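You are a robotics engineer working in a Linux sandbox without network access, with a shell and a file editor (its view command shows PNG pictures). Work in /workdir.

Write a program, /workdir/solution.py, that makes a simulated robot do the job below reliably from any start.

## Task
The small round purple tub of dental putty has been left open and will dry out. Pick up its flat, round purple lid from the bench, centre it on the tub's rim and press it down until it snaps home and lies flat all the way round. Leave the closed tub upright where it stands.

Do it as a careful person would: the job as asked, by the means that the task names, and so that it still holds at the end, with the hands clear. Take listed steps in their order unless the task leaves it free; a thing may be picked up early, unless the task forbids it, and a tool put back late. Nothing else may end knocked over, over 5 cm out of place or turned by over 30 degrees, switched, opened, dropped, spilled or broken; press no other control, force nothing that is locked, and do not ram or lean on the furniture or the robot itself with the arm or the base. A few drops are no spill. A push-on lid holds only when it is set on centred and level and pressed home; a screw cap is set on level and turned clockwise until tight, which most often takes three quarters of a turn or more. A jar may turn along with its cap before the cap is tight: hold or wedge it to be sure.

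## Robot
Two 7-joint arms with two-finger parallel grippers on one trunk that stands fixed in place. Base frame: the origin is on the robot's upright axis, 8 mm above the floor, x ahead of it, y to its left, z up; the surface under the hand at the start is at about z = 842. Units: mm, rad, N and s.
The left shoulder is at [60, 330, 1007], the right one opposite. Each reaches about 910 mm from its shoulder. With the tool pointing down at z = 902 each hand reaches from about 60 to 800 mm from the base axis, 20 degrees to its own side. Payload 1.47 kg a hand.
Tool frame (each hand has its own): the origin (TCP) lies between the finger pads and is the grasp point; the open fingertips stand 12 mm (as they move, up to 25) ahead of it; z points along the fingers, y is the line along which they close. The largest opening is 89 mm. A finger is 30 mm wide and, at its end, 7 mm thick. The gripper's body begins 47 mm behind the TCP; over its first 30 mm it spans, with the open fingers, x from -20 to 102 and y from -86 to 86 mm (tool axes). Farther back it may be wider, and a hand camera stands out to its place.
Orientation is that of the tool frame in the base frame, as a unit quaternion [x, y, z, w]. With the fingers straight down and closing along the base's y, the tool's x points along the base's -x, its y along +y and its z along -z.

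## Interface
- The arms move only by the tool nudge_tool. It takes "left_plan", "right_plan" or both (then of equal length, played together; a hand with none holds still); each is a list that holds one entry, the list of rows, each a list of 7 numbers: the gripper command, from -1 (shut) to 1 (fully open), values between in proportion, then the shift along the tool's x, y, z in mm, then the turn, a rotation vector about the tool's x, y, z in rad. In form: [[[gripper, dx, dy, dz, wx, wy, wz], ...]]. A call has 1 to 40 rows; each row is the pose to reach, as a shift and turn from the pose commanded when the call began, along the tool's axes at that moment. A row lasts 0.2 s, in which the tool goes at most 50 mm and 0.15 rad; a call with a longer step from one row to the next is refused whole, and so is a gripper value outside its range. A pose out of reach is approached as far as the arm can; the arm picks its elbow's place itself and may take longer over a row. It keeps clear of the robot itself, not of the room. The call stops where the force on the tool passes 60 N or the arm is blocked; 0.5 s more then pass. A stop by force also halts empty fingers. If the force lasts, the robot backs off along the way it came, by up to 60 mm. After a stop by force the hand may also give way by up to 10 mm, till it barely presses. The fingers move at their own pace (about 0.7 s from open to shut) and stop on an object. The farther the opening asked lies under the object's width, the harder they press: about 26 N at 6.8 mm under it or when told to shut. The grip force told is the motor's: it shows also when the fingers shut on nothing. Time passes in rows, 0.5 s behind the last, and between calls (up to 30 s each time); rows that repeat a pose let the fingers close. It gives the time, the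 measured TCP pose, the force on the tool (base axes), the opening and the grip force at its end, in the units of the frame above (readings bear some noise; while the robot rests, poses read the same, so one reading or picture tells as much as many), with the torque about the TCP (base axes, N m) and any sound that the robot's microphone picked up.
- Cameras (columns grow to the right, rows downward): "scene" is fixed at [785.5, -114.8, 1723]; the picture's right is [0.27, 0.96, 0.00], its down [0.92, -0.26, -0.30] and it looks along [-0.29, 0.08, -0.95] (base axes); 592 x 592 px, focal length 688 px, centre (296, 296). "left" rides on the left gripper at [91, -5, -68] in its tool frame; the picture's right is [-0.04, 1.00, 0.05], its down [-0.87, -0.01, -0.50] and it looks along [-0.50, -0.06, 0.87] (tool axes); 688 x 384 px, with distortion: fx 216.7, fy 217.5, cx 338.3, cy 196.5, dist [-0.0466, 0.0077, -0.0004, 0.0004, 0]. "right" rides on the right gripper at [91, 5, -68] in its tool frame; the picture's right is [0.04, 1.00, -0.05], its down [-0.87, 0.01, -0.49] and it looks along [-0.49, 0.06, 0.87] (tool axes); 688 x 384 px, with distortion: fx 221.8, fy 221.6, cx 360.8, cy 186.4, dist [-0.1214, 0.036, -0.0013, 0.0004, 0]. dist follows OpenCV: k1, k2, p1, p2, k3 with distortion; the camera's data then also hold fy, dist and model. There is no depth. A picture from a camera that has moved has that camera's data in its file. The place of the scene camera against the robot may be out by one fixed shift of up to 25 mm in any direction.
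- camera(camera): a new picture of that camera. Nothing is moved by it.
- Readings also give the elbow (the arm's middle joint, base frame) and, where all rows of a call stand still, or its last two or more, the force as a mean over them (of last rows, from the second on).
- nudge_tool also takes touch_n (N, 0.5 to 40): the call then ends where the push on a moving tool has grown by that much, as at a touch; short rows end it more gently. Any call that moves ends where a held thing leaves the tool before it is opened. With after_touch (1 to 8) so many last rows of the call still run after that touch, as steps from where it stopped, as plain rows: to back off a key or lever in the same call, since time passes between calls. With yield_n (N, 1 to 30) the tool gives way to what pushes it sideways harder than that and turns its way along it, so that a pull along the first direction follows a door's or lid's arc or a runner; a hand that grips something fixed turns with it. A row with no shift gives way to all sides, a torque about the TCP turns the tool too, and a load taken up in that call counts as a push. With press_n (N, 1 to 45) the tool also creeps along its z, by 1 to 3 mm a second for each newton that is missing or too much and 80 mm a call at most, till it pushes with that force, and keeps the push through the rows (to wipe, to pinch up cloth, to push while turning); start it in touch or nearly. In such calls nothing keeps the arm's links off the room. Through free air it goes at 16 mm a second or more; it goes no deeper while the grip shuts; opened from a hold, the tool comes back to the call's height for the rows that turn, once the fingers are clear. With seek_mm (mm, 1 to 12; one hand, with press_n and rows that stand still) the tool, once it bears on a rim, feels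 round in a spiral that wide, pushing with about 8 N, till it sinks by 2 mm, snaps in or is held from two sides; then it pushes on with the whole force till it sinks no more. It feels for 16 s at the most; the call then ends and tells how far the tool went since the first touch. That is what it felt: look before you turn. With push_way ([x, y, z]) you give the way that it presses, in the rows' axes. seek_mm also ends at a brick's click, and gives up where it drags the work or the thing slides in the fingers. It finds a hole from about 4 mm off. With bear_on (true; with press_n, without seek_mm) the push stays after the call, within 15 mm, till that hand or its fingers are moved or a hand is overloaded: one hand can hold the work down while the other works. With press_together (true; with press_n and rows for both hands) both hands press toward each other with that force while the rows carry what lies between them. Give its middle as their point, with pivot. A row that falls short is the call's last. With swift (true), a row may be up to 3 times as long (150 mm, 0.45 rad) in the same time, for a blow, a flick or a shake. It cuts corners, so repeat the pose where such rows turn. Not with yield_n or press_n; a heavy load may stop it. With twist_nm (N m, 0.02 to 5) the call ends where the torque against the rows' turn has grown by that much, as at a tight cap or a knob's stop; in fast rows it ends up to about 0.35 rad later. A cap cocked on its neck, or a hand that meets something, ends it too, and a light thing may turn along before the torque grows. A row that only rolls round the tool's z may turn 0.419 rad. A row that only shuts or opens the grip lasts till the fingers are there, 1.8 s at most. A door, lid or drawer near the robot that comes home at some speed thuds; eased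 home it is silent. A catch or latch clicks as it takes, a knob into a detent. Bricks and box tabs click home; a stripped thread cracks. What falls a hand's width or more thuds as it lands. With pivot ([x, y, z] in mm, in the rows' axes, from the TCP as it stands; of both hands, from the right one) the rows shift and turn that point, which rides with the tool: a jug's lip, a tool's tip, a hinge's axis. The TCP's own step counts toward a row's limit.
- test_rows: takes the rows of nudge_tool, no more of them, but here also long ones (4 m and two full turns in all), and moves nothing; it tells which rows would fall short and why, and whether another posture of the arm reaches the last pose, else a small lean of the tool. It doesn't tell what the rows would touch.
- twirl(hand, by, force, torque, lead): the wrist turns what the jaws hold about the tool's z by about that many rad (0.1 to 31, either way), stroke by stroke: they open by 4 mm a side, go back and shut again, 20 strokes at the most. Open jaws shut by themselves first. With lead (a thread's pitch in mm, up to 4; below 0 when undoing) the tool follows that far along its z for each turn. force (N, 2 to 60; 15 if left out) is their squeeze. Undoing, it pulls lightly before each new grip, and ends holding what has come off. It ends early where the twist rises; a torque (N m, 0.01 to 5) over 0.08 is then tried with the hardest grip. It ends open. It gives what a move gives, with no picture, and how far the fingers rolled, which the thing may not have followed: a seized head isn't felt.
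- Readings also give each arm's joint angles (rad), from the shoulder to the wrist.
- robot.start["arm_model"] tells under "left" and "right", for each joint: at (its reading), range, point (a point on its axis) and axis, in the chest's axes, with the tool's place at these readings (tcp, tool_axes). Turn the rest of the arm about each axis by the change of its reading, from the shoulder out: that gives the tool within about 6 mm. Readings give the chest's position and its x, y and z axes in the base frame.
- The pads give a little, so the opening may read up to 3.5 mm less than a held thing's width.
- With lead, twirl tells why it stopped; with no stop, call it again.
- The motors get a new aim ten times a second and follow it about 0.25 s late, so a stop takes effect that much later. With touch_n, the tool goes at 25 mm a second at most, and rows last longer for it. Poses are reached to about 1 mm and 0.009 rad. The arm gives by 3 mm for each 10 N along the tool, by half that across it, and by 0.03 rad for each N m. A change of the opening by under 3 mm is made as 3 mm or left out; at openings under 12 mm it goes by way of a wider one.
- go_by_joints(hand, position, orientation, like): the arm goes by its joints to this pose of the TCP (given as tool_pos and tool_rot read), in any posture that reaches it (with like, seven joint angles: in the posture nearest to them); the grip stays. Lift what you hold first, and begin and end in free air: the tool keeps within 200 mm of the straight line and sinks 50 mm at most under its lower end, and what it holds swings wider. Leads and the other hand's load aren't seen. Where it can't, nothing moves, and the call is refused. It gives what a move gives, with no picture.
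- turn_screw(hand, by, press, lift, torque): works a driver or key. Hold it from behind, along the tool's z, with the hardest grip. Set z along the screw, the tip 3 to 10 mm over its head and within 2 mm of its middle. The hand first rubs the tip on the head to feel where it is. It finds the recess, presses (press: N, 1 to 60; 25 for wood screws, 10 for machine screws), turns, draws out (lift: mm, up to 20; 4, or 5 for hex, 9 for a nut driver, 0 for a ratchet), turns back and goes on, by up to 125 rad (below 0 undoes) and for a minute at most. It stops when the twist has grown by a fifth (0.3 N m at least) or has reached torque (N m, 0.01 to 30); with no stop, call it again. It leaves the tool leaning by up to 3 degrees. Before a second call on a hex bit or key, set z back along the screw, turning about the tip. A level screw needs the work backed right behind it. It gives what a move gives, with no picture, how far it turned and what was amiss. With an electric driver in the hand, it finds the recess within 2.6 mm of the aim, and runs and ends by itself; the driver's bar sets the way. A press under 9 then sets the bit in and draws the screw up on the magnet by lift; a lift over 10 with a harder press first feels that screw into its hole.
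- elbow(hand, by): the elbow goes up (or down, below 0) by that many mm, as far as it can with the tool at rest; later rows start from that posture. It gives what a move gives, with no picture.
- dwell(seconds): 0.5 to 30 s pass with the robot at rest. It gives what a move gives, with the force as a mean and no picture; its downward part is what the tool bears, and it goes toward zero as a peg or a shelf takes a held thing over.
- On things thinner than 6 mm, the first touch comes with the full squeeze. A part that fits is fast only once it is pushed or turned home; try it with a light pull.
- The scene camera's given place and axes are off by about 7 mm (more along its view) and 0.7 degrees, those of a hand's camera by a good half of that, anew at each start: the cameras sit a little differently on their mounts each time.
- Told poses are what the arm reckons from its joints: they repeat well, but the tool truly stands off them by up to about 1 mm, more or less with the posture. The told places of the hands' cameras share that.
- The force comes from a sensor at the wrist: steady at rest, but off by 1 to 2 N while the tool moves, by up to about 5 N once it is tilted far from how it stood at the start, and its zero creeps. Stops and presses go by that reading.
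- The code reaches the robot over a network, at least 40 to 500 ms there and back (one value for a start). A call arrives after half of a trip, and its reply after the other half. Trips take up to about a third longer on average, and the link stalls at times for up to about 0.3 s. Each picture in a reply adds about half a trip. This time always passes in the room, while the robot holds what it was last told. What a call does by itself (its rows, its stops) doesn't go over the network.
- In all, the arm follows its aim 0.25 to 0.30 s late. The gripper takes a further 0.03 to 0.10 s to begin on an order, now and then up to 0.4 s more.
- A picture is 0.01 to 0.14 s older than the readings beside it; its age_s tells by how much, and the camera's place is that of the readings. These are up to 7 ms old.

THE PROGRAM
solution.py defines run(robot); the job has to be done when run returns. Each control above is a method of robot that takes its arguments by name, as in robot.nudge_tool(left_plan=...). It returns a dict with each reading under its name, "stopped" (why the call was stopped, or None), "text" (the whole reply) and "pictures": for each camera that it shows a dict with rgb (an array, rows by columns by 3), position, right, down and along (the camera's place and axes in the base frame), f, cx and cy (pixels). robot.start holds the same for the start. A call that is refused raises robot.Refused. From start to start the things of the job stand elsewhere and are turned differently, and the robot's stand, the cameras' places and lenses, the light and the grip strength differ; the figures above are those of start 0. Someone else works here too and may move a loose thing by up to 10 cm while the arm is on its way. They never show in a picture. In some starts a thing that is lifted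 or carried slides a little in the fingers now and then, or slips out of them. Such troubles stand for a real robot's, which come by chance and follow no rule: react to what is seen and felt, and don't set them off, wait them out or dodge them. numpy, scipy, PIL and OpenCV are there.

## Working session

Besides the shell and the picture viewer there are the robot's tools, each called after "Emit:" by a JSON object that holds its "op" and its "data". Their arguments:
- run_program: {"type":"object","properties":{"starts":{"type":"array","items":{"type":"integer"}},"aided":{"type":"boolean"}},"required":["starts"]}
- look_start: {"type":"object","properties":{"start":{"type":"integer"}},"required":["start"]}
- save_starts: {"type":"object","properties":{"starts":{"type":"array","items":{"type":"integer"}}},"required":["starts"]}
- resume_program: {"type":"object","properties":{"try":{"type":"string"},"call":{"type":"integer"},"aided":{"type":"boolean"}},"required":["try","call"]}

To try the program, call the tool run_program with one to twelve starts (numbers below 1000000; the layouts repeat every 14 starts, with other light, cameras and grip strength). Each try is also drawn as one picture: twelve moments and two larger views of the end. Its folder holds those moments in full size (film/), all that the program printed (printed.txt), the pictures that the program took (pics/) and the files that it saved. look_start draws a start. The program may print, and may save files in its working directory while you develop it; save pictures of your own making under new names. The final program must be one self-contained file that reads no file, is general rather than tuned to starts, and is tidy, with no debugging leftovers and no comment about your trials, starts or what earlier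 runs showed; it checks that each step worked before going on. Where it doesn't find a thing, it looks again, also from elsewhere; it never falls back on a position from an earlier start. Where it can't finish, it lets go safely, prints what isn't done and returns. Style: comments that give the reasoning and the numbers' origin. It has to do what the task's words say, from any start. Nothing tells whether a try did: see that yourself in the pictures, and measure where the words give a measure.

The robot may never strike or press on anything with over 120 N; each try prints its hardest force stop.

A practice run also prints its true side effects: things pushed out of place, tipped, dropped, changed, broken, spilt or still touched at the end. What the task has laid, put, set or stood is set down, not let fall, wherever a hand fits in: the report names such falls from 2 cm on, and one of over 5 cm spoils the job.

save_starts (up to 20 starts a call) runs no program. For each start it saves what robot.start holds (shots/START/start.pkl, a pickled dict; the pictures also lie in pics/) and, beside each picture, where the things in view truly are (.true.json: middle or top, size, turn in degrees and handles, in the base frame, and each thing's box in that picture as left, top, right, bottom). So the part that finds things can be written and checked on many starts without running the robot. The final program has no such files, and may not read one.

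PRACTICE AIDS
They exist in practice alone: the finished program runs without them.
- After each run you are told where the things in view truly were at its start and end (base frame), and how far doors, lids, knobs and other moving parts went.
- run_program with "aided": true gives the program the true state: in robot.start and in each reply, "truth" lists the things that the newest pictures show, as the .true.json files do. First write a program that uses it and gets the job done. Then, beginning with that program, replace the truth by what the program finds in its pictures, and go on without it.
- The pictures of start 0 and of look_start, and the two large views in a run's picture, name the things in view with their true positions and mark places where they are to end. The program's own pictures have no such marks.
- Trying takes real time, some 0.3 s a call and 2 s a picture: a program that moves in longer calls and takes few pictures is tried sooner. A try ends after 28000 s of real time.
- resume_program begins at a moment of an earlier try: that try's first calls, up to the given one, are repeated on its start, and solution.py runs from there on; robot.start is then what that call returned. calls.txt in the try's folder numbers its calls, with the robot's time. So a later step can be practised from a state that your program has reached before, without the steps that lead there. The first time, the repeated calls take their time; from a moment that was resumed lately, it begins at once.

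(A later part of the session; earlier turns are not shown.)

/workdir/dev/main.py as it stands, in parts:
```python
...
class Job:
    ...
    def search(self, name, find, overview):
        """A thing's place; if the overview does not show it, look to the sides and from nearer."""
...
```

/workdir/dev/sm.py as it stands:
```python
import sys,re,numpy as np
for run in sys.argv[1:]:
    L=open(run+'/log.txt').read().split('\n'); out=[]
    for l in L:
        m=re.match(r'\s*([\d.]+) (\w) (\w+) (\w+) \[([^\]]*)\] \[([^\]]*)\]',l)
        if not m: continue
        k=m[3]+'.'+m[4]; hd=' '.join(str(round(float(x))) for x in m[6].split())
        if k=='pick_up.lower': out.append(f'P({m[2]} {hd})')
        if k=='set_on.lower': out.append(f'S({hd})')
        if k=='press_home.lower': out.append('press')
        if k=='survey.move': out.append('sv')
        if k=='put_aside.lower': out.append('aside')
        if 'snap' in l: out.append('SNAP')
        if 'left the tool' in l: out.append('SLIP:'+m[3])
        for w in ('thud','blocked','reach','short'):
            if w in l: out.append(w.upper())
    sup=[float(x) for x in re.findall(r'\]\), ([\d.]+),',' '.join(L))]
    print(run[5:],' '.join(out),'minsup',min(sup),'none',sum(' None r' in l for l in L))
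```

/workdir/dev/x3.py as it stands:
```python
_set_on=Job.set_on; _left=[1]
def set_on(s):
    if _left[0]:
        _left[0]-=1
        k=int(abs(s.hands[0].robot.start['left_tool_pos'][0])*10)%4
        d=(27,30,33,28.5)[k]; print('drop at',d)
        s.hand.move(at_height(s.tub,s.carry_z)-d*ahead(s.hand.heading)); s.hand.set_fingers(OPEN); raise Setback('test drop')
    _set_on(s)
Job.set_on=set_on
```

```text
truly, at the end (base frame, mm): end lamp lower arm middle [596.0, -250.0, 1125.0], turned to 0.0 degrees (shut -30.0, open 30.0); putty tub lid middle [757.0, 98.0, 883.0], turned 104.0 degrees; end lamp swivel middle [564.0, -270.0, 893.0], turned to 0.0 degrees (shut -70.0, open 70.0); syringe screw plunger middle [748.0, 278.0, 941.0], turned to 0.0 degrees (shut 0.0, open 360.0); dentine syringe middle [748.0, 278.0, 888.0], turned 102.0 degrees; syringe screw plunger middle [745.0, 312.0, 941.0], turned to 0.0 degrees (shut 0.0, open 360.0); syringe screw plunger middle [787.0, 281.0, 941.0], turned to 0.0 degrees (shut 0.0, open 360.0); syringe cap middle [748.0, 278.0, 859.0], turned 102.0 degrees; syringe screw plunger middle [765.0, 313.0, 941.0], turned to 0.0 degrees (shut 0.0, open 360.0); dentine syringe middle [745.0, 312.0, 888.0], turned 98.0 degrees; dappen dish middle [849.0, -15.0, 855.0], turned 64.0 degrees; end lamp upper arm middle [754.0, -153.0, 1349.0], turned to 0.0 degrees (shut -35.0, open 35.0); dentine syringe middle [787.0, 281.0, 888.0], turned 100.0 degrees; syringe screw plunger middle [806.0, 282.0, 941.0], turned to 0.0 degrees (shut 0.0, open 360.0); syringe screw plunger middle [784.0, 315.0, 941.0], turned to 0.0 degrees (shut 0.0, open 360.0); dentine syringe rack middle [776.0, 297.0, 880.0], turned 95.0 degrees
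truly, parts that move: end lamp lower arm turns from -30 (shut) to 30 (open) degrees: 0 at the start, 0 to 0 on the way, 0 at the end; end lamp swivel turns from -70 (shut) to 70 (open) degrees: 0 at the start, 0 to 0 on the way, 0 at the end; syringe screw plunger turns from 0 (shut) to 360 (open) degrees: 0 at the start, 0 to 0 on the way, 0 at the end; teaching lamp lower arm turns from -30 (shut) to 30 (open) degrees: 0 at the start, 0 to 0 on the way, 0 at the end; teaching lamp swivel turns from -70 (shut) to 70 (open) degrees: -0 at the start, -0 to -0 on the way, -0 at the end; syringe screw plunger turns from 0 (shut) to 360 (open) degrees: 0 at the start, 0 to 0 on the way, 0 at the end; syringe screw plunger turns from 0 (shut) to 360 (open) degrees: 0 at the start, 0 to 0 on the way, 0 at the end; syringe screw plunger turns from 0 (shut) to 360 (open) degrees: 0 at the start, 0 to 0 on the way, 0 at the end
The lid has snapped home and lies flat on the tub.

start 118: the program ran to its end; ended at 65 s after 37 calls; force stops 0; side effects: none; picture: runs/018_start118/film.png
truly, at the start (base frame, mm): putty tub middle [722.0, 177.0, 870.0], turned 4.0 degrees; end lamp lower arm middle [603.0, -220.0, 1131.0], turned to 0.0 degrees (shut -30.0, open 30.0); end lamp swivel middle [571.0, -240.0, 899.0], turned to 0.0 degrees (shut -70.0, open 70.0); syringe screw plunger middle [748.0, 310.0, 947.0], turned to 0.0 degrees (shut 0.0, open 360.0); end lamp upper arm middle [759.0, -120.0, 1355.0], turned to 0.0 degrees (shut -35.0, open 35.0)
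truly, at the end (base frame, mm): putty tub middle [721.0, 178.0, 870.0], turned 4.0 degrees; end lamp lower arm middle [603.0, -220.0, 1131.0], turned to 0.0 degrees (shut -30.0, open 30.0); end lamp swivel middle [571.0, -240.0, 899.0], turned to 0.0 degrees (shut -70.0, open 70.0); putty tub lid middle [721.0, 178.0, 889.0], turned 158.0 degrees; syringe screw plunger middle [748.0, 310.0, 947.0], turned to 0.0 degrees (shut 0.0, open 360.0); dentine syringe middle [748.0, 310.0, 894.0], turned 102.0 degrees; end lamp upper arm middle [759.0, -120.0, 1355.0], turned to 0.0 degrees (shut -35.0, open 35.0); syringe screw plunger middle [745.0, 344.0, 947.0], turned to 0.0 degrees (shut 0.0, open 360.0); syringe screw plunger middle [787.0, 314.0, 947.0], turned to 0.0 degrees (shut 0.0, open 360.0); syringe cap middle [748.0, 310.0, 865.0], turned 102.0 degrees
truly, parts that move: end lamp lower arm turns from -30 (shut) to 30 (open) degrees: 0 at the start, 0 to 0 on the way, 0 at the end; end lamp swivel turns from -70 (shut) to 70 (open) degrees: 0 at the start, 0 to 0 on the way, 0 at the end; syringe screw plunger turns from 0 (shut) to 360 (open) degrees: 0 at the start, 0 to 0 on the way, 0 at the end; end lamp upper arm turns from -35 (shut) to 35 (open) degrees: 0 at the start, 0 to 0 on the way, 0 at the end; teaching lamp swivel turns from -70 (shut) to 70 (open) degrees: -0 at the start, -0 to -0 on the way, -0 at the end; teaching lamp lower arm turns from -30 (shut) to 30 (open) degrees: 0 at the start, 0 to 0 on the way, 0 at the end; syringe screw plunger turns from 0 (shut) to 360 (open) degrees: 0 at the start, 0 to 0 on the way, 0 at the end; syringe screw plunger turns from 0 (shut) to 360 (open) degrees: 0 at the start, 0 to 0 on the way, 0 at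 the end
The lid has snapped home and lies flat on the tub.

start 119: the program ran to its end; ended at 64 s after 37 calls; force stops 0; side effects: none; picture: runs/018_start119/film.png
truly, at the start (base frame, mm): putty tub middle [753.0, 122.0, 860.0], turned -42.0 degrees; end lamp lower arm middle [594.0, -208.0, 1121.0], turned to 0.0 degrees (shut -30.0, open 30.0); end lamp swivel middle [564.0, -231.0, 889.0], turned to 0.0 degrees (shut -70.0, open 70.0); syringe screw plunger middle [692.0, 332.0, 937.0], turned to 0.0 degrees (shut 0.0, open 360.0); syringe screw plunger middle [686.0, 366.0, 937.0], turned to 0.0 degrees (shut 0.0, open 360.0); syringe screw plunger middle [705.0, 369.0, 937.0], turned to 0.0 degrees (shut 0.0, open 360.0); dentine syringe middle [692.0, 332.0, 884.0], turned 107.0 degrees; syringe screw plunger middle [730.0, 339.0, 937.0], turned to 0.0 degrees (shut 0.0, open 360.0); dentine syringe middle [686.0, 366.0, 884.0], turned 103.0 degrees; syringe screw plunger middle [724.0, 373.0, 937.0], turned to 0.0 degrees (shut 0.0, open 360.0); syringe screw plunger middle [661.0, 469.0, 937.0], turned to -0.0 degrees (shut 0.0, open 360.0); teaching lamp lower arm middle [583.0, 586.0, 1106.0], turned to 0.0 degrees (shut -30.0, open 30.0); dentine syringe middle [705.0, 369.0, 884.0], turned 90.0 degrees; syringe screw plunger middle [750.0, 343.0, 937.0], turned to 0.0 degrees (shut 0.0, open 360.0); syringe screw plunger middle [743.0, 376.0, 937.0], turned to 0.0 degrees (shut 0.0, open 360.0); dentine syringe rack middle [718.0, 354.0, 876.0], turned 100.0 degrees
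truly, at the end (base frame, mm): end lamp lower arm middle [594.0, -208.0, 1121.0], turned to 0.0 degrees (shut -30.0, open 30.0); end lamp swivel middle [564.0, -231.0, 889.0], turned to 0.0 degrees (shut -70.0, open 70.0); putty tub lid middle [752.0, 122.0, 879.0], turned 137.0 degrees; syringe screw plunger middle [692.0, 332.0, 937.0], turned to 0.0 degrees (shut 0.0, open 360.0); end lamp upper arm middle [741.0, -95.0, 1345.0], turned to 0.0 degrees (shut -35.0, open 35.0); dentine syringe middle [692.0, 332.0, 884.0], turned 107.0 degrees; loose tip cap middle [839.0, -36.0, 849.0], turned -156.0 degrees; felt polishing pad middle [816.0, 162.0, 850.0], turned 139.0 degrees; syringe screw plunger middle [730.0, 339.0, 937.0], turned to 0.0 degrees (shut 0.0, open 360.0); dappen dish middle [845.0, 20.0, 850.0], turned 93.0 degrees; syringe cap middle [692.0, 332.0, 855.0], turned 107.0 degrees; syringe screw plunger middle [705.0, 369.0, 937.0], turned to 0.0 degrees (shut 0.0, open 360.0); dentine syringe middle [686.0, 366.0, 884.0], turned 103.0 degrees; syringe screw plunger middle [750.0, 343.0, 937.0], turned to 0.0 degrees (shut 0.0, open 360.0); dentine syringe middle [730.0, 339.0, 884.0], turned 105.0 degrees
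truly, parts that move: end lamp lower arm turns from -30 (shut) to 30 (open) degrees: 0 at the start, 0 to 0 on the way, 0 at the end; end lamp swivel turns from -70 (shut) to 70 (open) degrees: 0 at the start, 0 to 0 on the way, 0 at the end; syringe screw plunger turns from 0 (shut) to 360 (open) degrees: 0 at the start, 0 to 0 on the way, 0 at the end; syringe screw plunger turns from 0 (shut) to 360 (open) degrees: 0 at the start, 0 to 0 on the way, 0 at the end; syringe screw plunger turns from 0 (shut) to 360 (open) degrees: 0 at the start, 0 to 0 on the way, 0 at the end; syringe screw plunger turns from 0 (shut) to 360 (open) degrees: 0 at the start, 0 to 0 on the way, 0 at the end; syringe screw plunger turns from 0 (shut) to 360 (open) degrees: 0 at the start, 0 to 0 on the way, 0 at the end; syringe screw plunger turns from 0 (shut) to 360 (open) degrees: -0 at the start, -0 to -0 on the way, -0 at the end
The lid has snapped home and lies flat on the tub.

start 120: the program ran to its end; ended at 64 s after 37 calls; force stops 0; side effects: none; picture: runs/018_start120/film.png
truly, at the start (base frame, mm): putty tub middle [794.0, 158.0, 868.0], turned -71.0 degrees; teaching lamp lower arm middle [583.0, 512.0, 1114.0], turned to 0.0 degrees (shut -30.0, open 30.0); end lamp lower arm middle [609.0, -283.0, 1129.0], turned to 0.0 degrees (shut -30.0, open 30.0); teaching lamp swivel middle [532.0, 486.0, 897.0], turned to -0.0 degrees (shut -70.0, open 70.0); end lamp swivel middle [580.0, -306.0, 897.0], turned to 0.0 degrees (shut -70.0, open 70.0); syringe screw plunger middle [657.0, 430.0, 945.0], turned to -0.0 degrees (shut 0.0, open 360.0); dappen dish middle [621.0, 496.0, 862.0], turned 114.0 degrees; syringe screw plunger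 middle [676.0, 434.0, 945.0], turned to 0.0 degrees (shut 0.0, open 360.0); cotton roll box lid middle [703.0, 570.0, 917.0], turned to -0.0 degrees (shut 0.0, open 115.0); end lamp upper arm middle [754.0, -167.0, 1353.0], turned to 0.0 degrees (shut -35.0, open 35.0); syringe screw plunger middle [664.0, 396.0, 945.0], turned to -0.0 degrees (shut 0.0, open 360.0); strip bag middle [625.0, 778.0, 858.0], turned 115.0 degrees; enamel syringe middle [657.0, 430.0, 892.0], turned 106.0 degrees; syringe screw plunger middle [695.0, 437.0, 945.0], turned to -0.0 degrees (shut 0.0, open 360.0); mixing tip middle [669.0, 626.0, 856.0], turned -153.0 degrees; syringe screw plunger middle [683.0, 400.0, 945.0], turned to -0.0 degrees (shut 0.0, open 360.0)
truly, at the end (base frame, mm): end lamp lower arm middle [609.0, -283.0, 1129.0], turned to 0.0 degrees (shut -30.0, open 30.0); syringe screw plunger middle [698.0, 260.0, 945.0], turned to 0.0 degrees (shut 0.0, open 360.0); end lamp swivel middle [580.0, -306.0, 897.0], turned to 0.0 degrees (shut -70.0, open 70.0); dentine syringe middle [698.0, 260.0, 892.0], turned 108.0 degrees; syringe screw plunger middle [691.0, 293.0, 945.0], turned to 0.0 degrees (shut 0.0, open 360.0); syringe screw plunger middle [736.0, 268.0, 945.0], turned to 0.0 degrees (shut 0.0, open 360.0); syringe screw plunger middle [710.0, 297.0, 945.0], turned to 0.0 degrees (shut 0.0, open 360.0); syringe cap middle [698.0, 260.0, 863.0], turned 108.0 degrees; dentine syringe middle [691.0, 293.0, 892.0], turned 104.0 degrees; putty tub lid middle [792.0, 157.0, 887.0], turned 130.0 degrees; syringe screw plunger middle [755.0, 271.0, 945.0], turned to 0.0 degrees (shut 0.0, open 360.0); dentine syringe middle [736.0, 268.0, 892.0], turned 106.0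 degrees; syringe screw plunger middle [729.0, 301.0, 945.0], turned to 0.0 degrees (shut 0.0, open 360.0); dentine syringe middle [710.0, 297.0, 892.0], turned 91.0 degrees; dentine syringe rack middle [723.0, 282.0, 884.0], turned 101.0 degrees; syringe cap middle [691.0, 293.0, 863.0], turned 104.0 degrees
truly, parts that move: teaching lamp lower arm turns from -30 (shut) to 30 (open) degrees: 0 at the start, 0 to 0 on the way, 0 at the end; end lamp lower arm turns from -30 (shut) to 30 (open) degrees: 0 at the start, 0 to 0 on the way, 0 at the end; teaching lamp swivel turns from -70 (shut) to 70 (open) degrees: -0 at the start, -0 to -0 on the way, -0 at the end; end lamp swivel turns from -70 (shut) to 70 (open) degrees: 0 at the start, 0 to 0 on the way, 0 at the end; syringe screw plunger turns from 0 (shut) to 360 (open) degrees: -0 at the start, -0 to -0 on the way, -0 at the end; syringe screw plunger turns from 0 (shut) to 360 (open) degrees: 0 at the start, 0 to 0 on the way, 0 at the end; cotton roll box lid turns from 0 (shut) to 115 (open) degrees: -0 at the start, -0 to -0 on the way, -0 at the end; end lamp upper arm turns from -35 (shut) to 35 (open) degrees: 0 at the start, 0 to 0 on the way, 0 at the end
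The lid has snapped home and lies flat on the tub.

start 121: the program ran to its end; ended at 114 s after 58 calls; force stops 0; side effects: none; picture: runs/018_start121/film.png
truly, at the start (base frame, mm): putty tub middle [762.0, 96.0, 874.0], turned -36.0 degrees; end lamp lower arm middle [622.0, -288.0, 1135.0], turned to 0.0 degrees (shut -30.0, open 30.0); end lamp swivel middle [589.0, -307.0, 903.0], turned to 0.0 degrees (shut -70.0, open 70.0)
truly, at the end (base frame, mm): putty tub middle [761.0, 95.0, 874.0], turned -36.0 degrees; putty tub lid middle [761.0, 95.0, 893.0], turned -165.0 degrees; end lamp lower arm middle [622.0, -288.0, 1135.0], turned to 0.0 degrees (shut -30.0, open 30.0); end lamp swivel middle [589.0, -307.0, 903.0], turned to 0.0 degrees (shut -70.0, open 70.0); syringe screw plunger middle [783.0, 238.0, 952.0], turned to 0.0 degrees (shut 0.0, open 360.0); teaching lamp swivel middle [650.0, 484.0, 903.0], turned to -0.0 degrees (shut -70.0, open 70.0); dentine syringe middle [783.0, 238.0, 898.0], turned 101.0 degrees; syringe screw plunger middle [781.0, 271.0, 952.0], turned to 0.0 degrees (shut 0.0, open 360.0); teaching lamp lower arm middle [704.0, 503.0, 1120.0], turned to 0.0 degrees (shut -30.0, open 30.0); syringe screw plunger middle [822.0, 240.0, 952.0], turned to 0.0 degrees (shut 0.0, open 360.0); dentine syringe middle [781.0, 271.0, 898.0], turned 97.0 degrees; syringe screw plunger middle [800.0, 273.0, 952.0], turned to 0.0 degrees (shut 0.0, open 360.0); dentine syringe middle [822.0, 240.0, 898.0], turned 99.0 degrees; syringe cap middle [781.0, 271.0, 869.0], turned 97.0 degrees; dentine syringe middle [800.0, 273.0, 898.0], turned 84.0 degrees; dentine syringe rack middle [811.0, 256.0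, 890.0], turned 94.0 degrees
truly, parts that move: end lamp lower arm turns from -30 (shut) to 30 (open) degrees: 0 at the start, 0 to 0 on the way, 0 at the end; end lamp swivel turns from -70 (shut) to 70 (open) degrees: 0 at the start, 0 to 0 on the way, 0 at the end; teaching lamp swivel turns from -70 (shut) to 70 (open) degrees: -0 at the start, -0 to -0 on the way, -0 at the end; teaching lamp lower arm turns from -30 (shut) to 30 (open) degrees: 0 at the start, 0 to 0 on the way, 0 at the end; syringe screw plunger turns from 0 (shut) to 360 (open) degrees: 0 at the start, 0 to 0 on the way, 0 at the end; syringe screw plunger turns from 0 (shut) to 360 (open) degrees: 0 at the start, 0 to 0 on the way, 0 at the end; syringe screw plunger turns from 0 (shut) to 360 (open) degrees: 0 at the start, 0 to 0 on the way, 0 at the end; syringe screw plunger turns from 0 (shut) to 360 (open) degrees: 0 at the start, 0 to 0 on the way, 0 at the end
Setback: the lid has slipped out of the fingers.
The lid has snapped home and lies flat on the tub.

start 122: the program ran to its end; ended at 65 s after 37 calls; force stops 0; side effects: none; picture: runs/018_start122/film.png
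truly, at the start (base frame, mm): putty tub middle [691.0, 109.0, 858.0], turned 29.0 degrees; end lamp lower arm middle [614.0, -260.0, 1120.0], turned to 0.0 degrees (shut -30.0, open 30.0); syringe screw plunger middle [710.0, 281.0, 936.0], turned to 0.0 degrees (shut 0.0, open 360.0); syringe screw plunger middle [704.0, 314.0, 936.0], turned to 0.0 degrees (shut 0.0, open 360.0); end lamp swivel middle [585.0, -283.0, 888.0], turned to 0.0 degrees (shut -70.0, open 70.0); syringe screw plunger middle [723.0, 318.0, 936.0], turned to 0.0 degrees (shut 0.0, open 360.0); dentine syringe middle [710.0, 281.0, 883.0], turned 108.0 degrees; dentine syringe middle [704.0, 314.0, 883.0], turned 104.0 degrees; syringe screw plunger middle [678.0, 418.0, 936.0], turned to -0.0 degrees (shut 0.0, open 360.0); teaching lamp lower arm middle [600.0, 534.0, 1104.0], turned to 0.0 degrees (shut -30.0, open 30.0); syringe screw plunger middle [748.0, 288.0, 936.0], turned to 0.0 degrees (shut 0.0, open 360.0); syringe screw plunger middle [742.0, 321.0, 936.0], turned to 0.0 degrees (shut 0.0, open 360.0); dentine syringe middle [723.0, 318.0, 883.0], turned 91.0 degrees; syringe screw plunger middle [672.0, 451.0, 936.0], turned to -0.0 degrees (shut 0.0, open 360.0); teaching lamp swivel middle [548.0, 509.0, 888.0], turned to -0.0 degrees (shut -70.0, open 70.0); syringe screw plunger middle [698.0, 421.0, 936.0], turned to -0.0 degrees (shut 0.0, open 360.0)
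truly, at the end (base frame, mm): putty tub lid middle [691.0, 109.0, 878.0], turned -174.0 degrees; end lamp lower arm middle [614.0, -260.0, 1120.0], turned to 0.0 degrees (shut -30.0, open 30.0); end lamp swivel middle [585.0, -283.0, 888.0], turned to 0.0 degrees (shut -70.0, open 70.0); syringe screw plunger middle [710.0, 281.0, 936.0], turned to 0.0 degrees (shut 0.0, open 360.0); dentine syringe middle [710.0, 281.0, 883.0], turned 108.0 degrees; syringe screw plunger middle [704.0, 314.0, 936.0], turned to 0.0 degrees (shut 0.0, open 360.0); syringe screw plunger middle [748.0, 288.0, 936.0], turned to 0.0 degrees (shut 0.0, open 360.0); syringe screw plunger middle [723.0, 318.0, 936.0], turned to 0.0 degrees (shut 0.0, open 360.0); syringe cap middle [710.0, 281.0, 854.0], turned 108.0 degrees; dentine syringe middle [704.0, 314.0, 883.0], turned 104.0 degrees; syringe screw plunger middle [768.0, 292.0, 936.0], turned to 0.0 degrees (shut 0.0, open 360.0); dentine syringe middle [748.0, 288.0, 883.0], turned 106.0 degrees; syringe screw plunger middle [742.0, 321.0, 936.0], turned to 0.0 degrees (shut 0.0, open 360.0); dentine syringe middle [723.0, 318.0, 883.0], turned 91.0 degrees; dentine syringe rack middle [736.0, 303.0, 875.0], turned 101.0 degrees; syringe cap middle [704.0, 314.0, 854.0], turned 104.0 degrees
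truly, parts that move: end lamp lower arm turns from -30 (shut) to 30 (open) degrees: 0 at the start, 0 to 0 on the way, 0 at the end; syringe screw plunger turns from 0 (shut) to 360 (open) degrees: 0 at the start, 0 to 0 on the way, 0 at the end; syringe screw plunger turns from 0 (shut) to 360 (open) degrees: 0 at the start, 0 to 0 on the way, 0 at the end; end lamp swivel turns from -70 (shut) to 70 (open) degrees: 0 at the start, 0 to 0 on the way, 0 at the end; syringe screw plunger turns from 0 (shut) to 360 (open) degrees: 0 at the start, 0 to 0 on the way, 0 at the end; syringe screw plunger turns from 0 (shut) to 360 (open) degrees: -0 at the start, -0 to -0 on the way, -0 at the end; teaching lamp lower arm turns from -30 (shut) to 30 (open) degrees: 0 at the start, 0 to 0 on the way, 0 at the end; syringe screw plunger turns from 0 (shut) to 360 (open) degrees: 0 at the start, 0 to 0 on the way, 0 at the end
The lid has snapped home and lies flat on the tub.

start 123: the program ran to its end; ended at 82 s after 37 calls; force stops 0; side effects: none; picture: runs/018_start123/film.png
truly, at the start (base frame, mm): putty tub middle [738.0, 100.0, 865.0], turned 110.0 degrees; end lamp lower arm middle [618.0, -311.0, 1126.0], turned to 0.0 degrees (shut -30.0, open 30.0); end lamp swivel middle [588.0, -333.0, 894.0], turned to 0.0 degrees (shut -70.0, open 70.0); syringe screw plunger middle [728.0, 228.0, 942.0], turned to 0.0 degrees (shut 0.0, open 360.0); syringe screw plunger middle [723.0, 261.0, 942.0], turned to 0.0 degrees (shut 0.0, open 360.0); teaching lamp swivel middle [572.0, 460.0, 894.0], turned to -0.0 degrees (shut -70.0, open 70.0); teaching lamp lower arm middle [624.0, 484.0, 1110.0], turned to 0.0 degrees (shut -30.0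, open 30.0); dentine syringe middle [728.0, 228.0, 889.0], turned 106.0 degrees; syringe screw plunger middle [742.0, 264.0, 942.0], turned to 0.0 degrees (shut 0.0, open 360.0); syringe screw plunger middle [700.0, 365.0, 942.0], turned to -0.0 degrees (shut 0.0, open 360.0); dentine syringe middle [723.0, 261.0, 889.0], turned 102.0 degrees; syringe screw plunger middle [694.0, 399.0, 942.0], turned to -0.0 degrees (shut 0.0, open 360.0); syringe screw plunger middle [766.0, 234.0, 942.0], turned to 0.0 degrees (shut 0.0, open 360.0); syringe screw plunger middle [719.0, 368.0, 942.0], turned to -0.0 degrees (shut 0.0, open 360.0); syringe screw plunger middle [761.0, 267.0, 942.0], turned to 0.0 degrees (shut 0.0, open 360.0); dentine syringe middle [742.0, 264.0, 889.0], turned 89.0 degrees
truly, at the end (base frame, mm): putty tub lid middle [736.0, 100.0, 884.0], turned 131.0 degrees; end lamp lower arm middle [618.0, -311.0, 1126.0], turned to 0.0 degrees (shut -30.0, open 30.0); syringe screw plunger middle [728.0, 228.0, 942.0], turned to 0.0 degrees (shut 0.0, open 360.0); end lamp swivel middle [588.0, -333.0, 894.0], turned to 0.0 degrees (shut -70.0, open 70.0); syringe screw plunger middle [723.0, 261.0, 942.0], turned to 0.0 degrees (shut 0.0, open 360.0); dentine syringe middle [728.0, 228.0, 889.0], turned 106.0 degrees; syringe screw plunger middle [742.0, 264.0, 942.0], turned to 0.0 degrees (shut 0.0, open 360.0); syringe screw plunger middle [766.0, 234.0, 942.0], turned to 0.0 degrees (shut 0.0, open 360.0); dentine syringe middle [723.0, 261.0, 889.0], turned 102.0 degrees; syringe cap middle [728.0, 228.0, 860.0], turned 106.0 degrees; syringe screw plunger middle [761.0, 267.0, 942.0], turned to 0.0 degrees (shut 0.0, open 360.0); syringe screw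 plunger middle [786.0, 237.0, 942.0], turned to 0.0 degrees (shut 0.0, open 360.0); dentine syringe middle [742.0, 264.0, 889.0], turned 89.0 degrees; dentine syringe middle [766.0, 234.0, 889.0], turned 104.0 degrees; dentine syringe rack middle [754.0, 249.0, 881.0], turned 99.0 degrees; syringe screw plunger middle [780.0, 270.0, 942.0], turned to 0.0 degrees (shut 0.0, open 360.0)
truly, parts that move: end lamp lower arm turns from -30 (shut) to 30 (open) degrees: 0 at the start, 0 to 0 on the way, 0 at the end; end lamp swivel turns from -70 (shut) to 70 (open) degrees: 0 at the start, 0 to 0 on the way, 0 at the end; syringe screw plunger turns from 0 (shut) to 360 (open) degrees: 0 at the start, 0 to 0 on the way, 0 at the end; syringe screw plunger turns from 0 (shut) to 360 (open) degrees: 0 at the start, 0 to 0 on the way, 0 at the end; teaching lamp swivel turns from -70 (shut) to 70 (open) degrees: -0 at the start, -0 to -0 on the way, -0 at the end; teaching lamp lower arm turns from -30 (shut) to 30 (open) degrees: 0 at the start, 0 to 0 on the way, 0 at the end; syringe screw plunger turns from 0 (shut) to 360 (open) degrees: 0 at the start, 0 to 0 on the way, 0 at the end; syringe screw plunger turns from 0 (shut) to 360 (open) degrees: -0 at the start, -0 to -0 on the way, -0 at the end
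The lid has snapped home and lies flat on the tub.

start 124: the program ran to its end; ended at 74 s after 42 calls; force stops 0; side effects: none; picture: runs/018_start124/film.png
truly, at the start (base frame, mm): putty tub middle [832.0, 80.0, 872.0], turned 10.0 degrees; end lamp lower arm middle [579.0, -346.0, 1133.0], turned to 0.0 degrees (shut -30.0, open 30.0); end lamp swivel middle [546.0, -365.0, 902.0], turned to 0.0 degrees (shut -70.0, open 70.0); end lamp upper arm middle [739.0, -253.0, 1357.0], turned to 0.0 degrees (shut -35.0, open 35.0); syringe screw plunger middle [745.0, 178.0, 950.0], turned to 0.0 degrees (shut 0.0, open 360.0); putty tub lid middle [759.0, -217.0, 859.0], turned 75.0 degrees; syringe screw plunger middle [744.0, 212.0, 950.0], turned to 0.0 degrees (shut 0.0, open 360.0); teaching lamp lower arm middle [670.0, 444.0, 1118.0], turned to 0.0 degrees (shut -30.0, open 30.0); syringe screw plunger middle [763.0, 213.0, 950.0], turned to 0.0 degrees (shut 0.0, open 360.0)
truly, at the end (base frame, mm): putty tub middle [831.0, 79.0, 872.0], turned 11.0 degrees; syringe screw plunger middle [745.0, 178.0, 950.0], turned to 0.0 degrees (shut 0.0, open 360.0); syringe screw plunger middle [744.0, 212.0, 950.0], turned to 0.0 degrees (shut 0.0, open 360.0); dentine syringe middle [745.0, 178.0, 896.0], turned 100.0 degrees; syringe screw plunger middle [763.0, 213.0, 950.0], turned to 0.0 degrees (shut 0.0, open 360.0); syringe screw plunger middle [784.0, 180.0, 950.0], turned to 0.0 degrees (shut 0.0, open 360.0); dentine syringe middle [744.0, 212.0, 896.0], turned 96.0 degrees; teaching lamp swivel middle [615.0, 426.0, 902.0], turned to -0.0 degrees (shut -70.0, open 70.0); teaching lamp lower arm middle [670.0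, 444.0, 1118.0], turned to 0.0 degrees (shut -30.0, open 30.0); syringe screw plunger middle [783.0, 214.0, 950.0], turned to 0.0 degrees (shut 0.0, open 360.0); dentine syringe middle [763.0, 213.0, 896.0], turned 83.0 degrees; dentine syringe middle [784.0, 180.0, 896.0], turned 98.0 degrees; syringe screw plunger middle [804.0, 181.0, 950.0], turned to 0.0 degrees (shut 0.0, open 360.0); end lamp lower arm middle [579.0, -346.0, 1133.0], turned to 0.0 degrees (shut -30.0, open 30.0); dentine syringe rack middle [774.0, 196.0, 888.0], turned 93.0 degrees; dentine syringe middle [783.0, 214.0, 896.0], turned 94.0 degrees
truly, parts that move: end lamp lower arm turns from -30 (shut) to 30 (open) degrees: 0 at the start, 0 to 0 on the way, 0 at the end; end lamp swivel turns from -70 (shut) to 70 (open) degrees: 0 at the start, 0 to 0 on the way, 0 at the end; end lamp upper arm turns from -35 (shut) to 35 (open) degrees: 0 at the start, 0 to 0 on the way, 0 at the end; syringe screw plunger turns from 0 (shut) to 360 (open) degrees: 0 at the start, 0 to 0 on the way, 0 at the end; syringe screw plunger turns from 0 (shut) to 360 (open) degrees: 0 at the start, 0 to 0 on the way, 0 at the end; teaching lamp lower arm turns from -30 (shut) to 30 (open) degrees: 0 at the start, 0 to 0 on the way, 0 at the end; syringe screw plunger turns from 0 (shut) to 360 (open) degrees: 0 at the start, 0 to 0 on the way, 0 at the end; teaching lamp swivel turns from -70 (shut) to 70 (open) degrees: -0 at the start, -0 to -0 on the way, -0 at the end
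The lid has snapped home and lies flat on the tub.

start 125: the program ran to its end; ended at 95 s after 51 calls; force stops 0; side effects: none; picture: runs/018_start125/film.png
truly, at the start (base frame, mm): putty tub middle [629.0, 75.0, 874.0], turned 60.0 degrees; end lamp lower arm middle [568.0, -239.0, 1135.0], turned to 0.0 degrees (shut -30.0, open 30.0); end lamp swivel middle [537.0, -261.0, 903.0], turned to 0.0 degrees (shut -70.0, open 70.0); syringe screw plunger middle [680.0, 299.0, 952.0], turned to 0.0 degrees (shut 0.0, open 360.0); syringe screw plunger middle [675.0, 332.0, 952.0], turned to 0.0 degrees (shut 0.0, open 360.0); dentine syringe middle [680.0, 299.0, 898.0], turned 106.0 degrees; syringe screw plunger middle [694.0, 335.0, 952.0], turned to 0.0 degrees (shut 0.0, open 360.0); dentine syringe middle [675.0, 332.0, 898.0], turned 102.0 degrees; syringe screw plunger middle [718.0, 305.0, 952.0], turned to 0.0 degrees (shut 0.0, open 360.0); syringe screw plunger middle [713.0, 338.0, 952.0], turned to 0.0 degrees (shut 0.0, open 360.0); dentine syringe middle [694.0, 335.0, 898.0], turned 89.0 degrees; dentine syringe rack middle [706.0, 320.0, 890.0], turned 99.0 degrees; syringe screw plunger middle [738.0, 308.0, 952.0], turned to 0.0 degrees (shut 0.0, open 360.0); dentine syringe middle [718.0, 305.0, 898.0], turned 104.0 degrees; syringe screw plunger middle [652.0, 436.0, 952.0], turned to -0.0 degrees (shut 0.0, open 360.0); syringe screw plunger middle [732.0, 341.0, 952.0], turned to 0.0 degrees (shut 0.0, open 360.0)
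truly, at the end (base frame, mm): putty tub lid middle [628.0, 76.0, 893.0], turned 115.0 degrees; end lamp lower arm middle [568.0, -239.0, 1135.0], turned to 0.0 degrees (shut -30.0, open 30.0); end lamp swivel middle [537.0, -261.0, 903.0], turned to 0.0 degrees (shut -70.0, open 70.0); syringe screw plunger middle [680.0, 299.0, 952.0], turned to 0.0 degrees (shut 0.0, open 360.0); dentine syringe middle [680.0, 299.0, 898.0], turned 106.0 degrees; syringe screw plunger middle [675.0, 332.0, 952.0], turned to 0.0 degrees (shut 0.0, open 360.0); syringe screw plunger middle [718.0, 305.0, 952.0], turned to 0.0 degrees (shut 0.0, open 360.0); syringe cap middle [680.0, 299.0, 869.0], turned 106.0 degrees; loose tip cap middle [810.0, -54.0, 863.0], turned -179.0 degrees; dentine syringe middle [675.0, 332.0, 898.0], turned 102.0 degrees; syringe screw plunger middle [738.0, 308.0, 952.0], turned to 0.0 degrees (shut 0.0, open 360.0); dentine syringe middle [718.0, 305.0, 898.0], turned 104.0 degrees; felt polishing pad middle [799.0, 167.0, 864.0], turned 75.0 degrees; dentine syringe rack middle [706.0, 320.0, 890.0], turned 99.0 degrees; syringe screw plunger middle [713.0, 338.0, 952.0], turned to 0.0 degrees (shut 0.0, open 360.0); dentine syringe middle [694.0, 335.0, 898.0], turned 89.0 degrees
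truly, parts that move: end lamp lower arm turns from -30 (shut) to 30 (open) degrees: 0 at the start, 0 to 0 on the way, 0 at the end; end lamp swivel turns from -70 (shut) to 70 (open) degrees: 0 at the start, 0 to 0 on the way, 0 at the end; syringe screw plunger turns from 0 (shut) to 360 (open) degrees: 0 at the start, 0 to 0 on the way, 0 at the end; syringe screw plunger turns from 0 (shut) to 360 (open) degrees: 0 at the start, 0 to 0 on the way, 0 at the end; syringe screw plunger turns from 0 (shut) to 360 (open) degrees: 0 at the start, 0 to 0 on the way, 0 at the end; syringe screw plunger turns from 0 (shut) to 360 (open) degrees: 0 at the start, 0 to 0 on the way, 0 at the end; syringe screw plunger turns from 0 (shut) to 360 (open) degrees: 0 at the start, 0 to 0 on the way, 0 at the end; syringe screw plunger turns from 0 (shut) to 360 (open) degrees: 0 at the start, 0 to 0 on the way, 0 at the end
Setback: the lid has slipped out of the fingers.
The lid has snapped home and lies flat on the tub.
```

```bash
cd /workdir && python dev/sm.py runs/018*; grep -v '^      look' runs/018_start124/log.txt | sed -E 's/ q \[[^]]*\]//' | cut -c1-150 | tail -14; grep -v '^      look' runs/018_start123/log.txt | sed -E 's/ q \[[^]]*\]//' | cut -c1-110 | head -14
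```

```text
018_start114 sv P(l -30 50) S(17 50) press SNAP minsup 0.88 none 0
018_start115 sv P(l -28 45) S(14 45) press SNAP minsup 0.88 none 0
018_start116 sv P(l -26 45) SLIP:sight_tub P(l 12 45) S(12 45) press SNAP minsup 0.88 none 0
018_start117 sv P(l -26 50) S(13 50) press SNAP minsup 0.92 none 0
018_start118 sv P(l -22 45) S(28 45) press SNAP minsup 0.83 none 0
018_start119 sv P(l -11 45) S(17 45) press SNAP minsup 0.88 none 0
018_start120 sv P(l -27 45) S(20 45) press SNAP minsup 0.83 none 0
018_start121 sv sv P(r -26 45) SLIP:sight_tub P(r 11 45) S(18 45) press SNAP minsup 0.83 none 0
018_start122 sv P(l -25 45) S(18 45) press SNAP minsup 0.88 none 0
018_start123 sv P(l -30 50) S(14 50) press SNAP minsup 0.88 none 0
018_start124 sv sv P(r -35 50) S(24 50) press SNAP minsup 0.83 none 0
018_start125 sv P(l -21 45) SLIP:sight_tub P(l -18 45) S(15 45) press SNAP minsup 0.83 none 0
  51.7 r set_on lower [831.9  80.8 888.5] [23.5 50. ] F [-0.1  0.   0.8] op 53.6 ["stopped in row 11 (right hand): the force on the tool changed by as
      find lid 888.5 (array([832. ,  81.1, 888.4]), 0.92, 0.0) r 27.0
  53.5 r set_on set_fingers [831.9  80.9 888.6] [23.5 50. ] F [-0.4  0.   0.2] op 65.6 
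  54.6 r set_on move [831.1  81.  908.7] [23.5 50. ] F [-0.4  0.4 -0.3] op 65.6 
      find lid 889.2 (array([832.3,  81.6, 888.5]), 1.0, 0.0) r 27.0
  56.6 r press_home set_fingers [833.1  81.4 907.4] [23.5 50. ] F [-0.3  0.4 -0.3] op 0.0 
  57.8 r press_home move [832.   81.5 902.5] [23.5 50. ] F [-0.2 -0.2 -0.2] op 0.0 
  60.3 r press_home lower [832.8  82.1 894.1] [23.5 50. ] F [-0.3  0.3  0.8] op 0.0 ["stopped in row 10 (right hand): the force on the tool changed by
  65.3 r press_home push [833.5  82.1 892.9] [23.5 50. ] F [-0.5  0.4  1.4] op 0.0 ['heard: snap', "stopped in row 22 (right hand): the force on the t
  66.9 r press_home move [790.9  63.  917.9] [23.5 50. ] F [-0.3 -0.1 -0.2] op 0.0 
      find lid 889.2 (array([830.8,  80.3, 887. ]), 0.88, 0.0) r 27.0
  68.3 r let_go move [791.1  63.  931.6] [23.5 50. ] F [-0.3  0.4 -0.3] op 0.0 
  70.3 r let_go set_fingers [789.4  62.6 933.2] [23.5 50. ] F [-0.2  0.1 -0.4] op 65.9 
  73.9 r withdraw move [ 479.8   19.  1035. ] [ 0. 58.] F [ 0.1  0.  -0.2] op 65.9 
   2.9 r park move [ 314.8 -399.7 1078.1] [180.   0.] F [-0.1  0.2  0. ] op 66.0 
   5.8 r close_tub park [ 285.  -400.2 1077.8] [180.   0.] F [ 0.5  0.2 -0.2] op 66.0 
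   9.2 l park move [ 315.3  400.  1078. ] [180.   0.] F [ 0.1 -0.7 -0.2] op 66.0 
  12.1 l close_tub park [ 285.2  399.5 1078. ] [180.   0.] F [ 0.4  0.1 -0.4] op 66.0 
  16.8 l survey move [ 478.1   19.1 1036.6] [ 0. 58.] F [ 0.1  0.2 -1.2] op 66.0 
      find tub 842.0 (array([739.2, 101.5, 849.1]), 1.0, 0.42) r 26.0
      find lid 849.1 (array([ 786.7, -152.5,  850. ]), 1.0, 0.3) r 27.0
  22.4 l approach_lid move [ 743.7 -126.8  946.7] [-30.2  50. ] F [ 0.   0.1 -0.2] op 66.0 
      find lid 850.0 (array([ 785.9, -155.2,  848.8]), 1.0, 0.0) r 27.0
  25.4 l approach_lid move [ 785.6 -155.3  891.2] [-30.2  50. ] F [-0.1  0.  -0.5] op 66.0 
      find lid 848.8 (array([ 785.1, -155.7,  847.9]), 1.0, 0.0) r 27.0
  27.9 l pick_up move [ 784.8 -156.3  861.6] [-30.2  50. ] F [ 0.2  0.  -0.8] op 66.0 
  31.5 l pick_up lower [ 785.6 -154.8  847.4] [-30.2  50. ] F [ 0.4 -0.2  0.3] op 66.0 ["stopped in row 13 (le
      find lid 847.9 (array([ 784.8, -156. ,  847.9]), 0.88, 0.0) r 27.0
```

View /workdir/runs/018_start124/film.png

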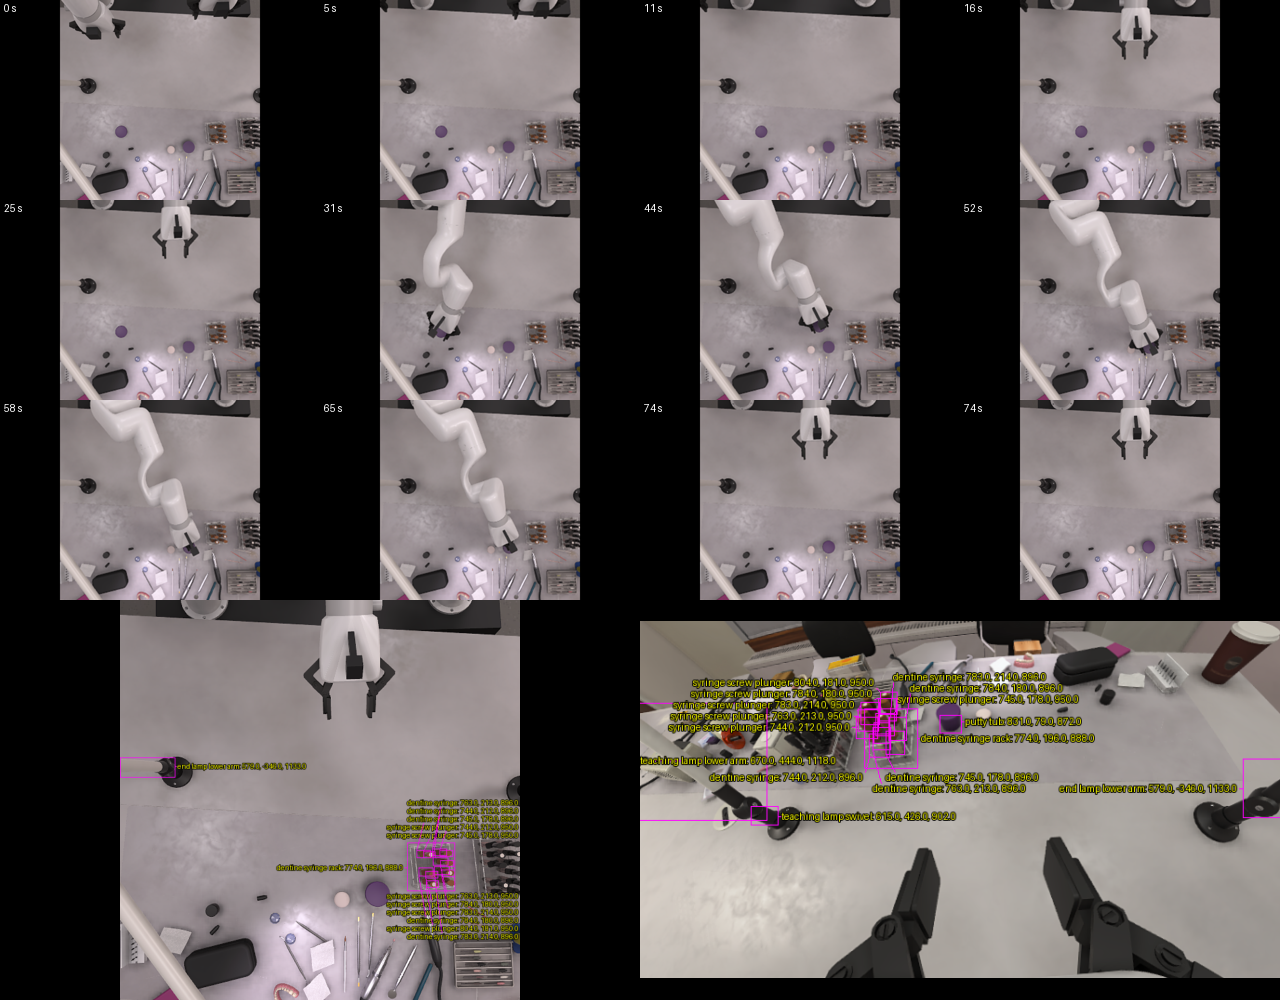

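```bash
cd /workdir && python - <<'E'
import glob,re,collections
D=collections.defaultdict(list)
for run in sorted(glob.glob('runs/0*')):
    try: L=open(run+'/log.txt').read()
    except: continue
    m=re.search(r'find lid [\d.]+ \(array\(\[([^\]]*)\]',L)
    if not m: continue
    s=int(re.search(r'start(\d+)',run)[1]); p=[round(float(x)) for x in m[1].split(',')][:2]
    D[s%14].append((s,*p))
for k in sorted(D): print(k,sorted(set(D[k])))
E
cat dev/main.py dev/dbg.py dev/x3.py > solution.py
```

```text
0 [(98, 756, -198)]
1 [(29, 750, 9), (99, 749, 10)]
2 [(2, 773, -148), (2, 774, -148), (100, 769, -150), (114, 773, -145)]
3 [(101, 762, -126), (115, 761, -126)]
4 [(4, 765, -109), (18, 764, -106), (116, 763, -112)]
5 [(103, 795, -117), (117, 792, -121)]
6 [(6, 788, -95), (20, 791, -92), (20, 792, -93), (118, 786, -90)]
7 [(119, 763, -45)]
8 [(106, 774, -126), (120, 775, -127)]
9 [(9, 818, -174), (23, 816, -174), (107, 818, -173), (121, 818, -174)]
10 [(122, 781, -114)]
11 [(123, 787, -152)]
12 [(12, 757, -218), (110, 760, -218), (124, 761, -217)]
13 [(13, 731, -101), (13, 732, -101), (111, 732, -102), (125, 735, -99)]
```

Emit:
{"op": "run_program", "data": {"starts": [12,20], "aided": true}}

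```text
start 12: the program ran to its end; ended at 129 s after 73 calls; force stops 0; side effects: none; picture: runs/019_start12/film.png
truly, at the start (base frame, mm): putty tub middle [832.0, 80.0, 872.0], turned 10.0 degrees; end lamp lower arm middle [579.0, -346.0, 1133.0], turned to 0.0 degrees (shut -30.0, open 30.0); end lamp swivel middle [546.0, -365.0, 902.0], turned to 0.0 degrees (shut -70.0, open 70.0); teaching lamp lower arm middle [670.0, 444.0, 1118.0], turned to 0.0 degrees (shut -30.0, open 30.0); teaching lamp swivel middle [615.0, 426.0, 902.0], turned to -0.0 degrees (shut -70.0, open 70.0); strip bag middle [749.0, 701.0, 863.0], turned 107.0 degrees; putty tub lid middle [759.0, -217.0, 859.0], turned 75.0 degrees; end lamp upper arm middle [739.0, -253.0, 1357.0], turned to 0.0 degrees (shut -35.0, open 35.0); mixing tip middle [771.0, 545.0, 860.0], turned -161.0 degrees; cotton roll box lid middle [796.0, 484.0, 921.0], turned to -0.0 degrees (shut 0.0, open 115.0); dappen dish middle [718.0, 422.0, 867.0], turned 116.0 degrees; syringe screw plunger middle [730.0, 352.0, 950.0], turned to -0.0 degrees (shut 0.0, open 360.0)
truly, at the end (base frame, mm): putty tub middle [830.0, 79.0, 872.0], turned 10.0 degrees; syringe screw plunger middle [745.0, 178.0, 950.0], turned to 0.0 degrees (shut 0.0, open 360.0); syringe screw plunger middle [744.0, 212.0, 950.0], turned to 0.0 degrees (shut 0.0, open 360.0); dentine syringe middle [745.0, 178.0, 896.0], turned 100.0 degrees; syringe screw plunger middle [763.0, 213.0, 950.0], turned to 0.0 degrees (shut 0.0, open 360.0); dentine syringe middle [744.0, 212.0, 896.0], turned 96.0 degrees; syringe screw plunger middle [784.0, 180.0, 950.0], turned to 0.0 degrees (shut 0.0, open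 360.0); teaching lamp lower arm middle [670.0, 444.0, 1118.0], turned to 0.0 degrees (shut -30.0, open 30.0); teaching lamp swivel middle [615.0, 426.0, 902.0], turned to -0.0 degrees (shut -70.0, open 70.0); syringe screw plunger middle [783.0, 214.0, 950.0], turned to 0.0 degrees (shut 0.0, open 360.0); dentine syringe middle [763.0, 213.0, 896.0], turned 83.0 degrees; dentine syringe middle [784.0, 180.0, 896.0], turned 98.0 degrees; syringe screw plunger middle [804.0, 181.0, 950.0], turned to 0.0 degrees (shut 0.0, open 360.0); dentine syringe rack middle [774.0, 196.0, 888.0], turned 93.0 degrees; end lamp lower arm middle [579.0, -346.0, 1133.0], turned to 0.0 degrees (shut -30.0, open 30.0); dentine syringe middle [783.0, 214.0, 896.0], turned 94.0 degrees
truly, parts that move: end lamp lower arm turns from -30 (shut) to 30 (open) degrees: 0 at the start, 0 to 0 on the way, 0 at the end; end lamp swivel turns from -70 (shut) to 70 (open) degrees: 0 at the start, 0 to 0 on the way, 0 at the end; teaching lamp lower arm turns from -30 (shut) to 30 (open) degrees: 0 at the start, 0 to 0 on the way, 0 at the end; teaching lamp swivel turns from -70 (shut) to 70 (open) degrees: -0 at the start, -0 to -0 on the way, -0 at the end; end lamp upper arm turns from -35 (shut) to 35 (open) degrees: 0 at the start, 0 to 0 on the way, 0 at the end; cotton roll box lid turns from 0 (shut) to 115 (open) degrees: -0 at the start, -0 to -0 on the way, -0 at the end; syringe screw plunger turns from 0 (shut) to 360 (open) degrees: -0 at the start, -0 to -0 on the way, -0 at the end; syringe screw plunger turns from 0 (shut) to 360 (open) degrees: 0 at the start, 0 to 0 on the way, 0 at the end
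drop at 33
Setback: test drop.
The lid has snapped home and lies flat on the tub.

start 20: the program ran to its end; ended at 188 s after 105 calls; force stops 0; side effects: none; picture: runs/019_start20/film.png
truly, at the start (base frame, mm): putty tub middle [722.0, 177.0, 870.0], turned 4.0 degrees; end lamp lower arm middle [603.0, -220.0, 1131.0], turned to 0.0 degrees (shut -30.0, open 30.0); end lamp swivel middle [571.0, -240.0, 899.0], turned to 0.0 degrees (shut -70.0, open 70.0); syringe screw plunger middle [748.0, 310.0, 947.0], turned to 0.0 degrees (shut 0.0, open 360.0); syringe screw plunger middle [745.0, 344.0, 947.0], turned to 0.0 degrees (shut 0.0, open 360.0); syringe screw plunger middle [765.0, 346.0, 947.0], turned to 0.0 degrees (shut 0.0, open 360.0); dentine syringe middle [748.0, 310.0, 894.0], turned 102.0 degrees; dentine syringe middle [745.0, 344.0, 894.0], turned 98.0 degrees; syringe screw plunger middle [787.0, 314.0, 947.0], turned to 0.0 degrees (shut 0.0, open 360.0); putty tub lid middle [785.0, -91.0, 857.0], turned 109.0 degrees; syringe screw plunger middle [784.0, 348.0, 947.0], turned to 0.0 degrees (shut 0.0, open 360.0); syringe screw plunger middle [729.0, 450.0, 947.0], turned to -0.0 degrees (shut 0.0, open 360.0); end lamp upper arm middle [759.0, -120.0, 1355.0], turned to 0.0 degrees (shut -35.0, open 35.0); dentine syringe middle [765.0, 346.0, 894.0], turned 85.0 degrees; teaching lamp lower arm middle [662.0, 573.0, 1115.0], turned to 0.0 degrees (shut -30.0, open 30.0); syringe screw plunger middle [807.0, 316.0, 947.0], turned to 0.0 degrees (shut 0.0, open 360.0)
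truly, at the end (base frame, mm): putty tub middle [721.0, 177.0, 870.0], turned 3.0 degrees; end lamp lower arm middle [603.0, -220.0, 1131.0], turned to 0.0 degrees (shut -30.0, open 30.0); end lamp swivel middle [571.0, -240.0, 899.0], turned to 0.0 degrees (shut -70.0, open 70.0); putty tub lid middle [721.0, 177.0, 889.0], turned 163.0 degrees; syringe screw plunger middle [748.0, 310.0, 947.0], turned to 0.0 degrees (shut 0.0, open 360.0); dentine syringe middle [748.0, 310.0, 894.0], turned 102.0 degrees; end lamp upper arm middle [759.0, -120.0, 1355.0], turned to 0.0 degrees (shut -35.0, open 35.0); syringe screw plunger middle [745.0, 344.0, 947.0], turned to 0.0 degrees (shut 0.0, open 360.0); syringe screw plunger middle [787.0, 314.0, 947.0], turned to 0.0 degrees (shut 0.0, open 360.0); syringe cap middle [748.0, 310.0, 865.0], turned 102.0 degrees
truly, parts that move: end lamp lower arm turns from -30 (shut) to 30 (open) degrees: 0 at the start, 0 to 0 on the way, 0 at the end; end lamp swivel turns from -70 (shut) to 70 (open) degrees: 0 at the start, 0 to 0 on the way, 0 at the end; syringe screw plunger turns from 0 (shut) to 360 (open) degrees: 0 at the start, 0 to 0 on the way, 0 at the end; syringe screw plunger turns from 0 (shut) to 360 (open) degrees: 0 at the start, 0 to 0 on the way, 0 at the end; syringe screw plunger turns from 0 (shut) to 360 (open) degrees: 0 at the start, 0 to 0 on the way, 0 at the end; syringe screw plunger turns from 0 (shut) to 360 (open) degrees: 0 at the start, 0 to 0 on the way, 0 at the end; syringe screw plunger turns from 0 (shut) to 360 (open) degrees: 0 at the start, 0 to 0 on the way, 0 at the end; syringe screw plunger turns from 0 (shut) to 360 (open) degrees: -0 at the start, -0 to -0 on the way, -0 at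 the end
Setback: the lid has slipped out of the fingers.
Setback: the lid has slipped out of the fingers.
drop at 30
Setback: test drop.
Setback: the lid has slipped out of the fingers.
Setback: the lid has slipped out of the fingers.
The lid has snapped home and lies flat on the tub.
```

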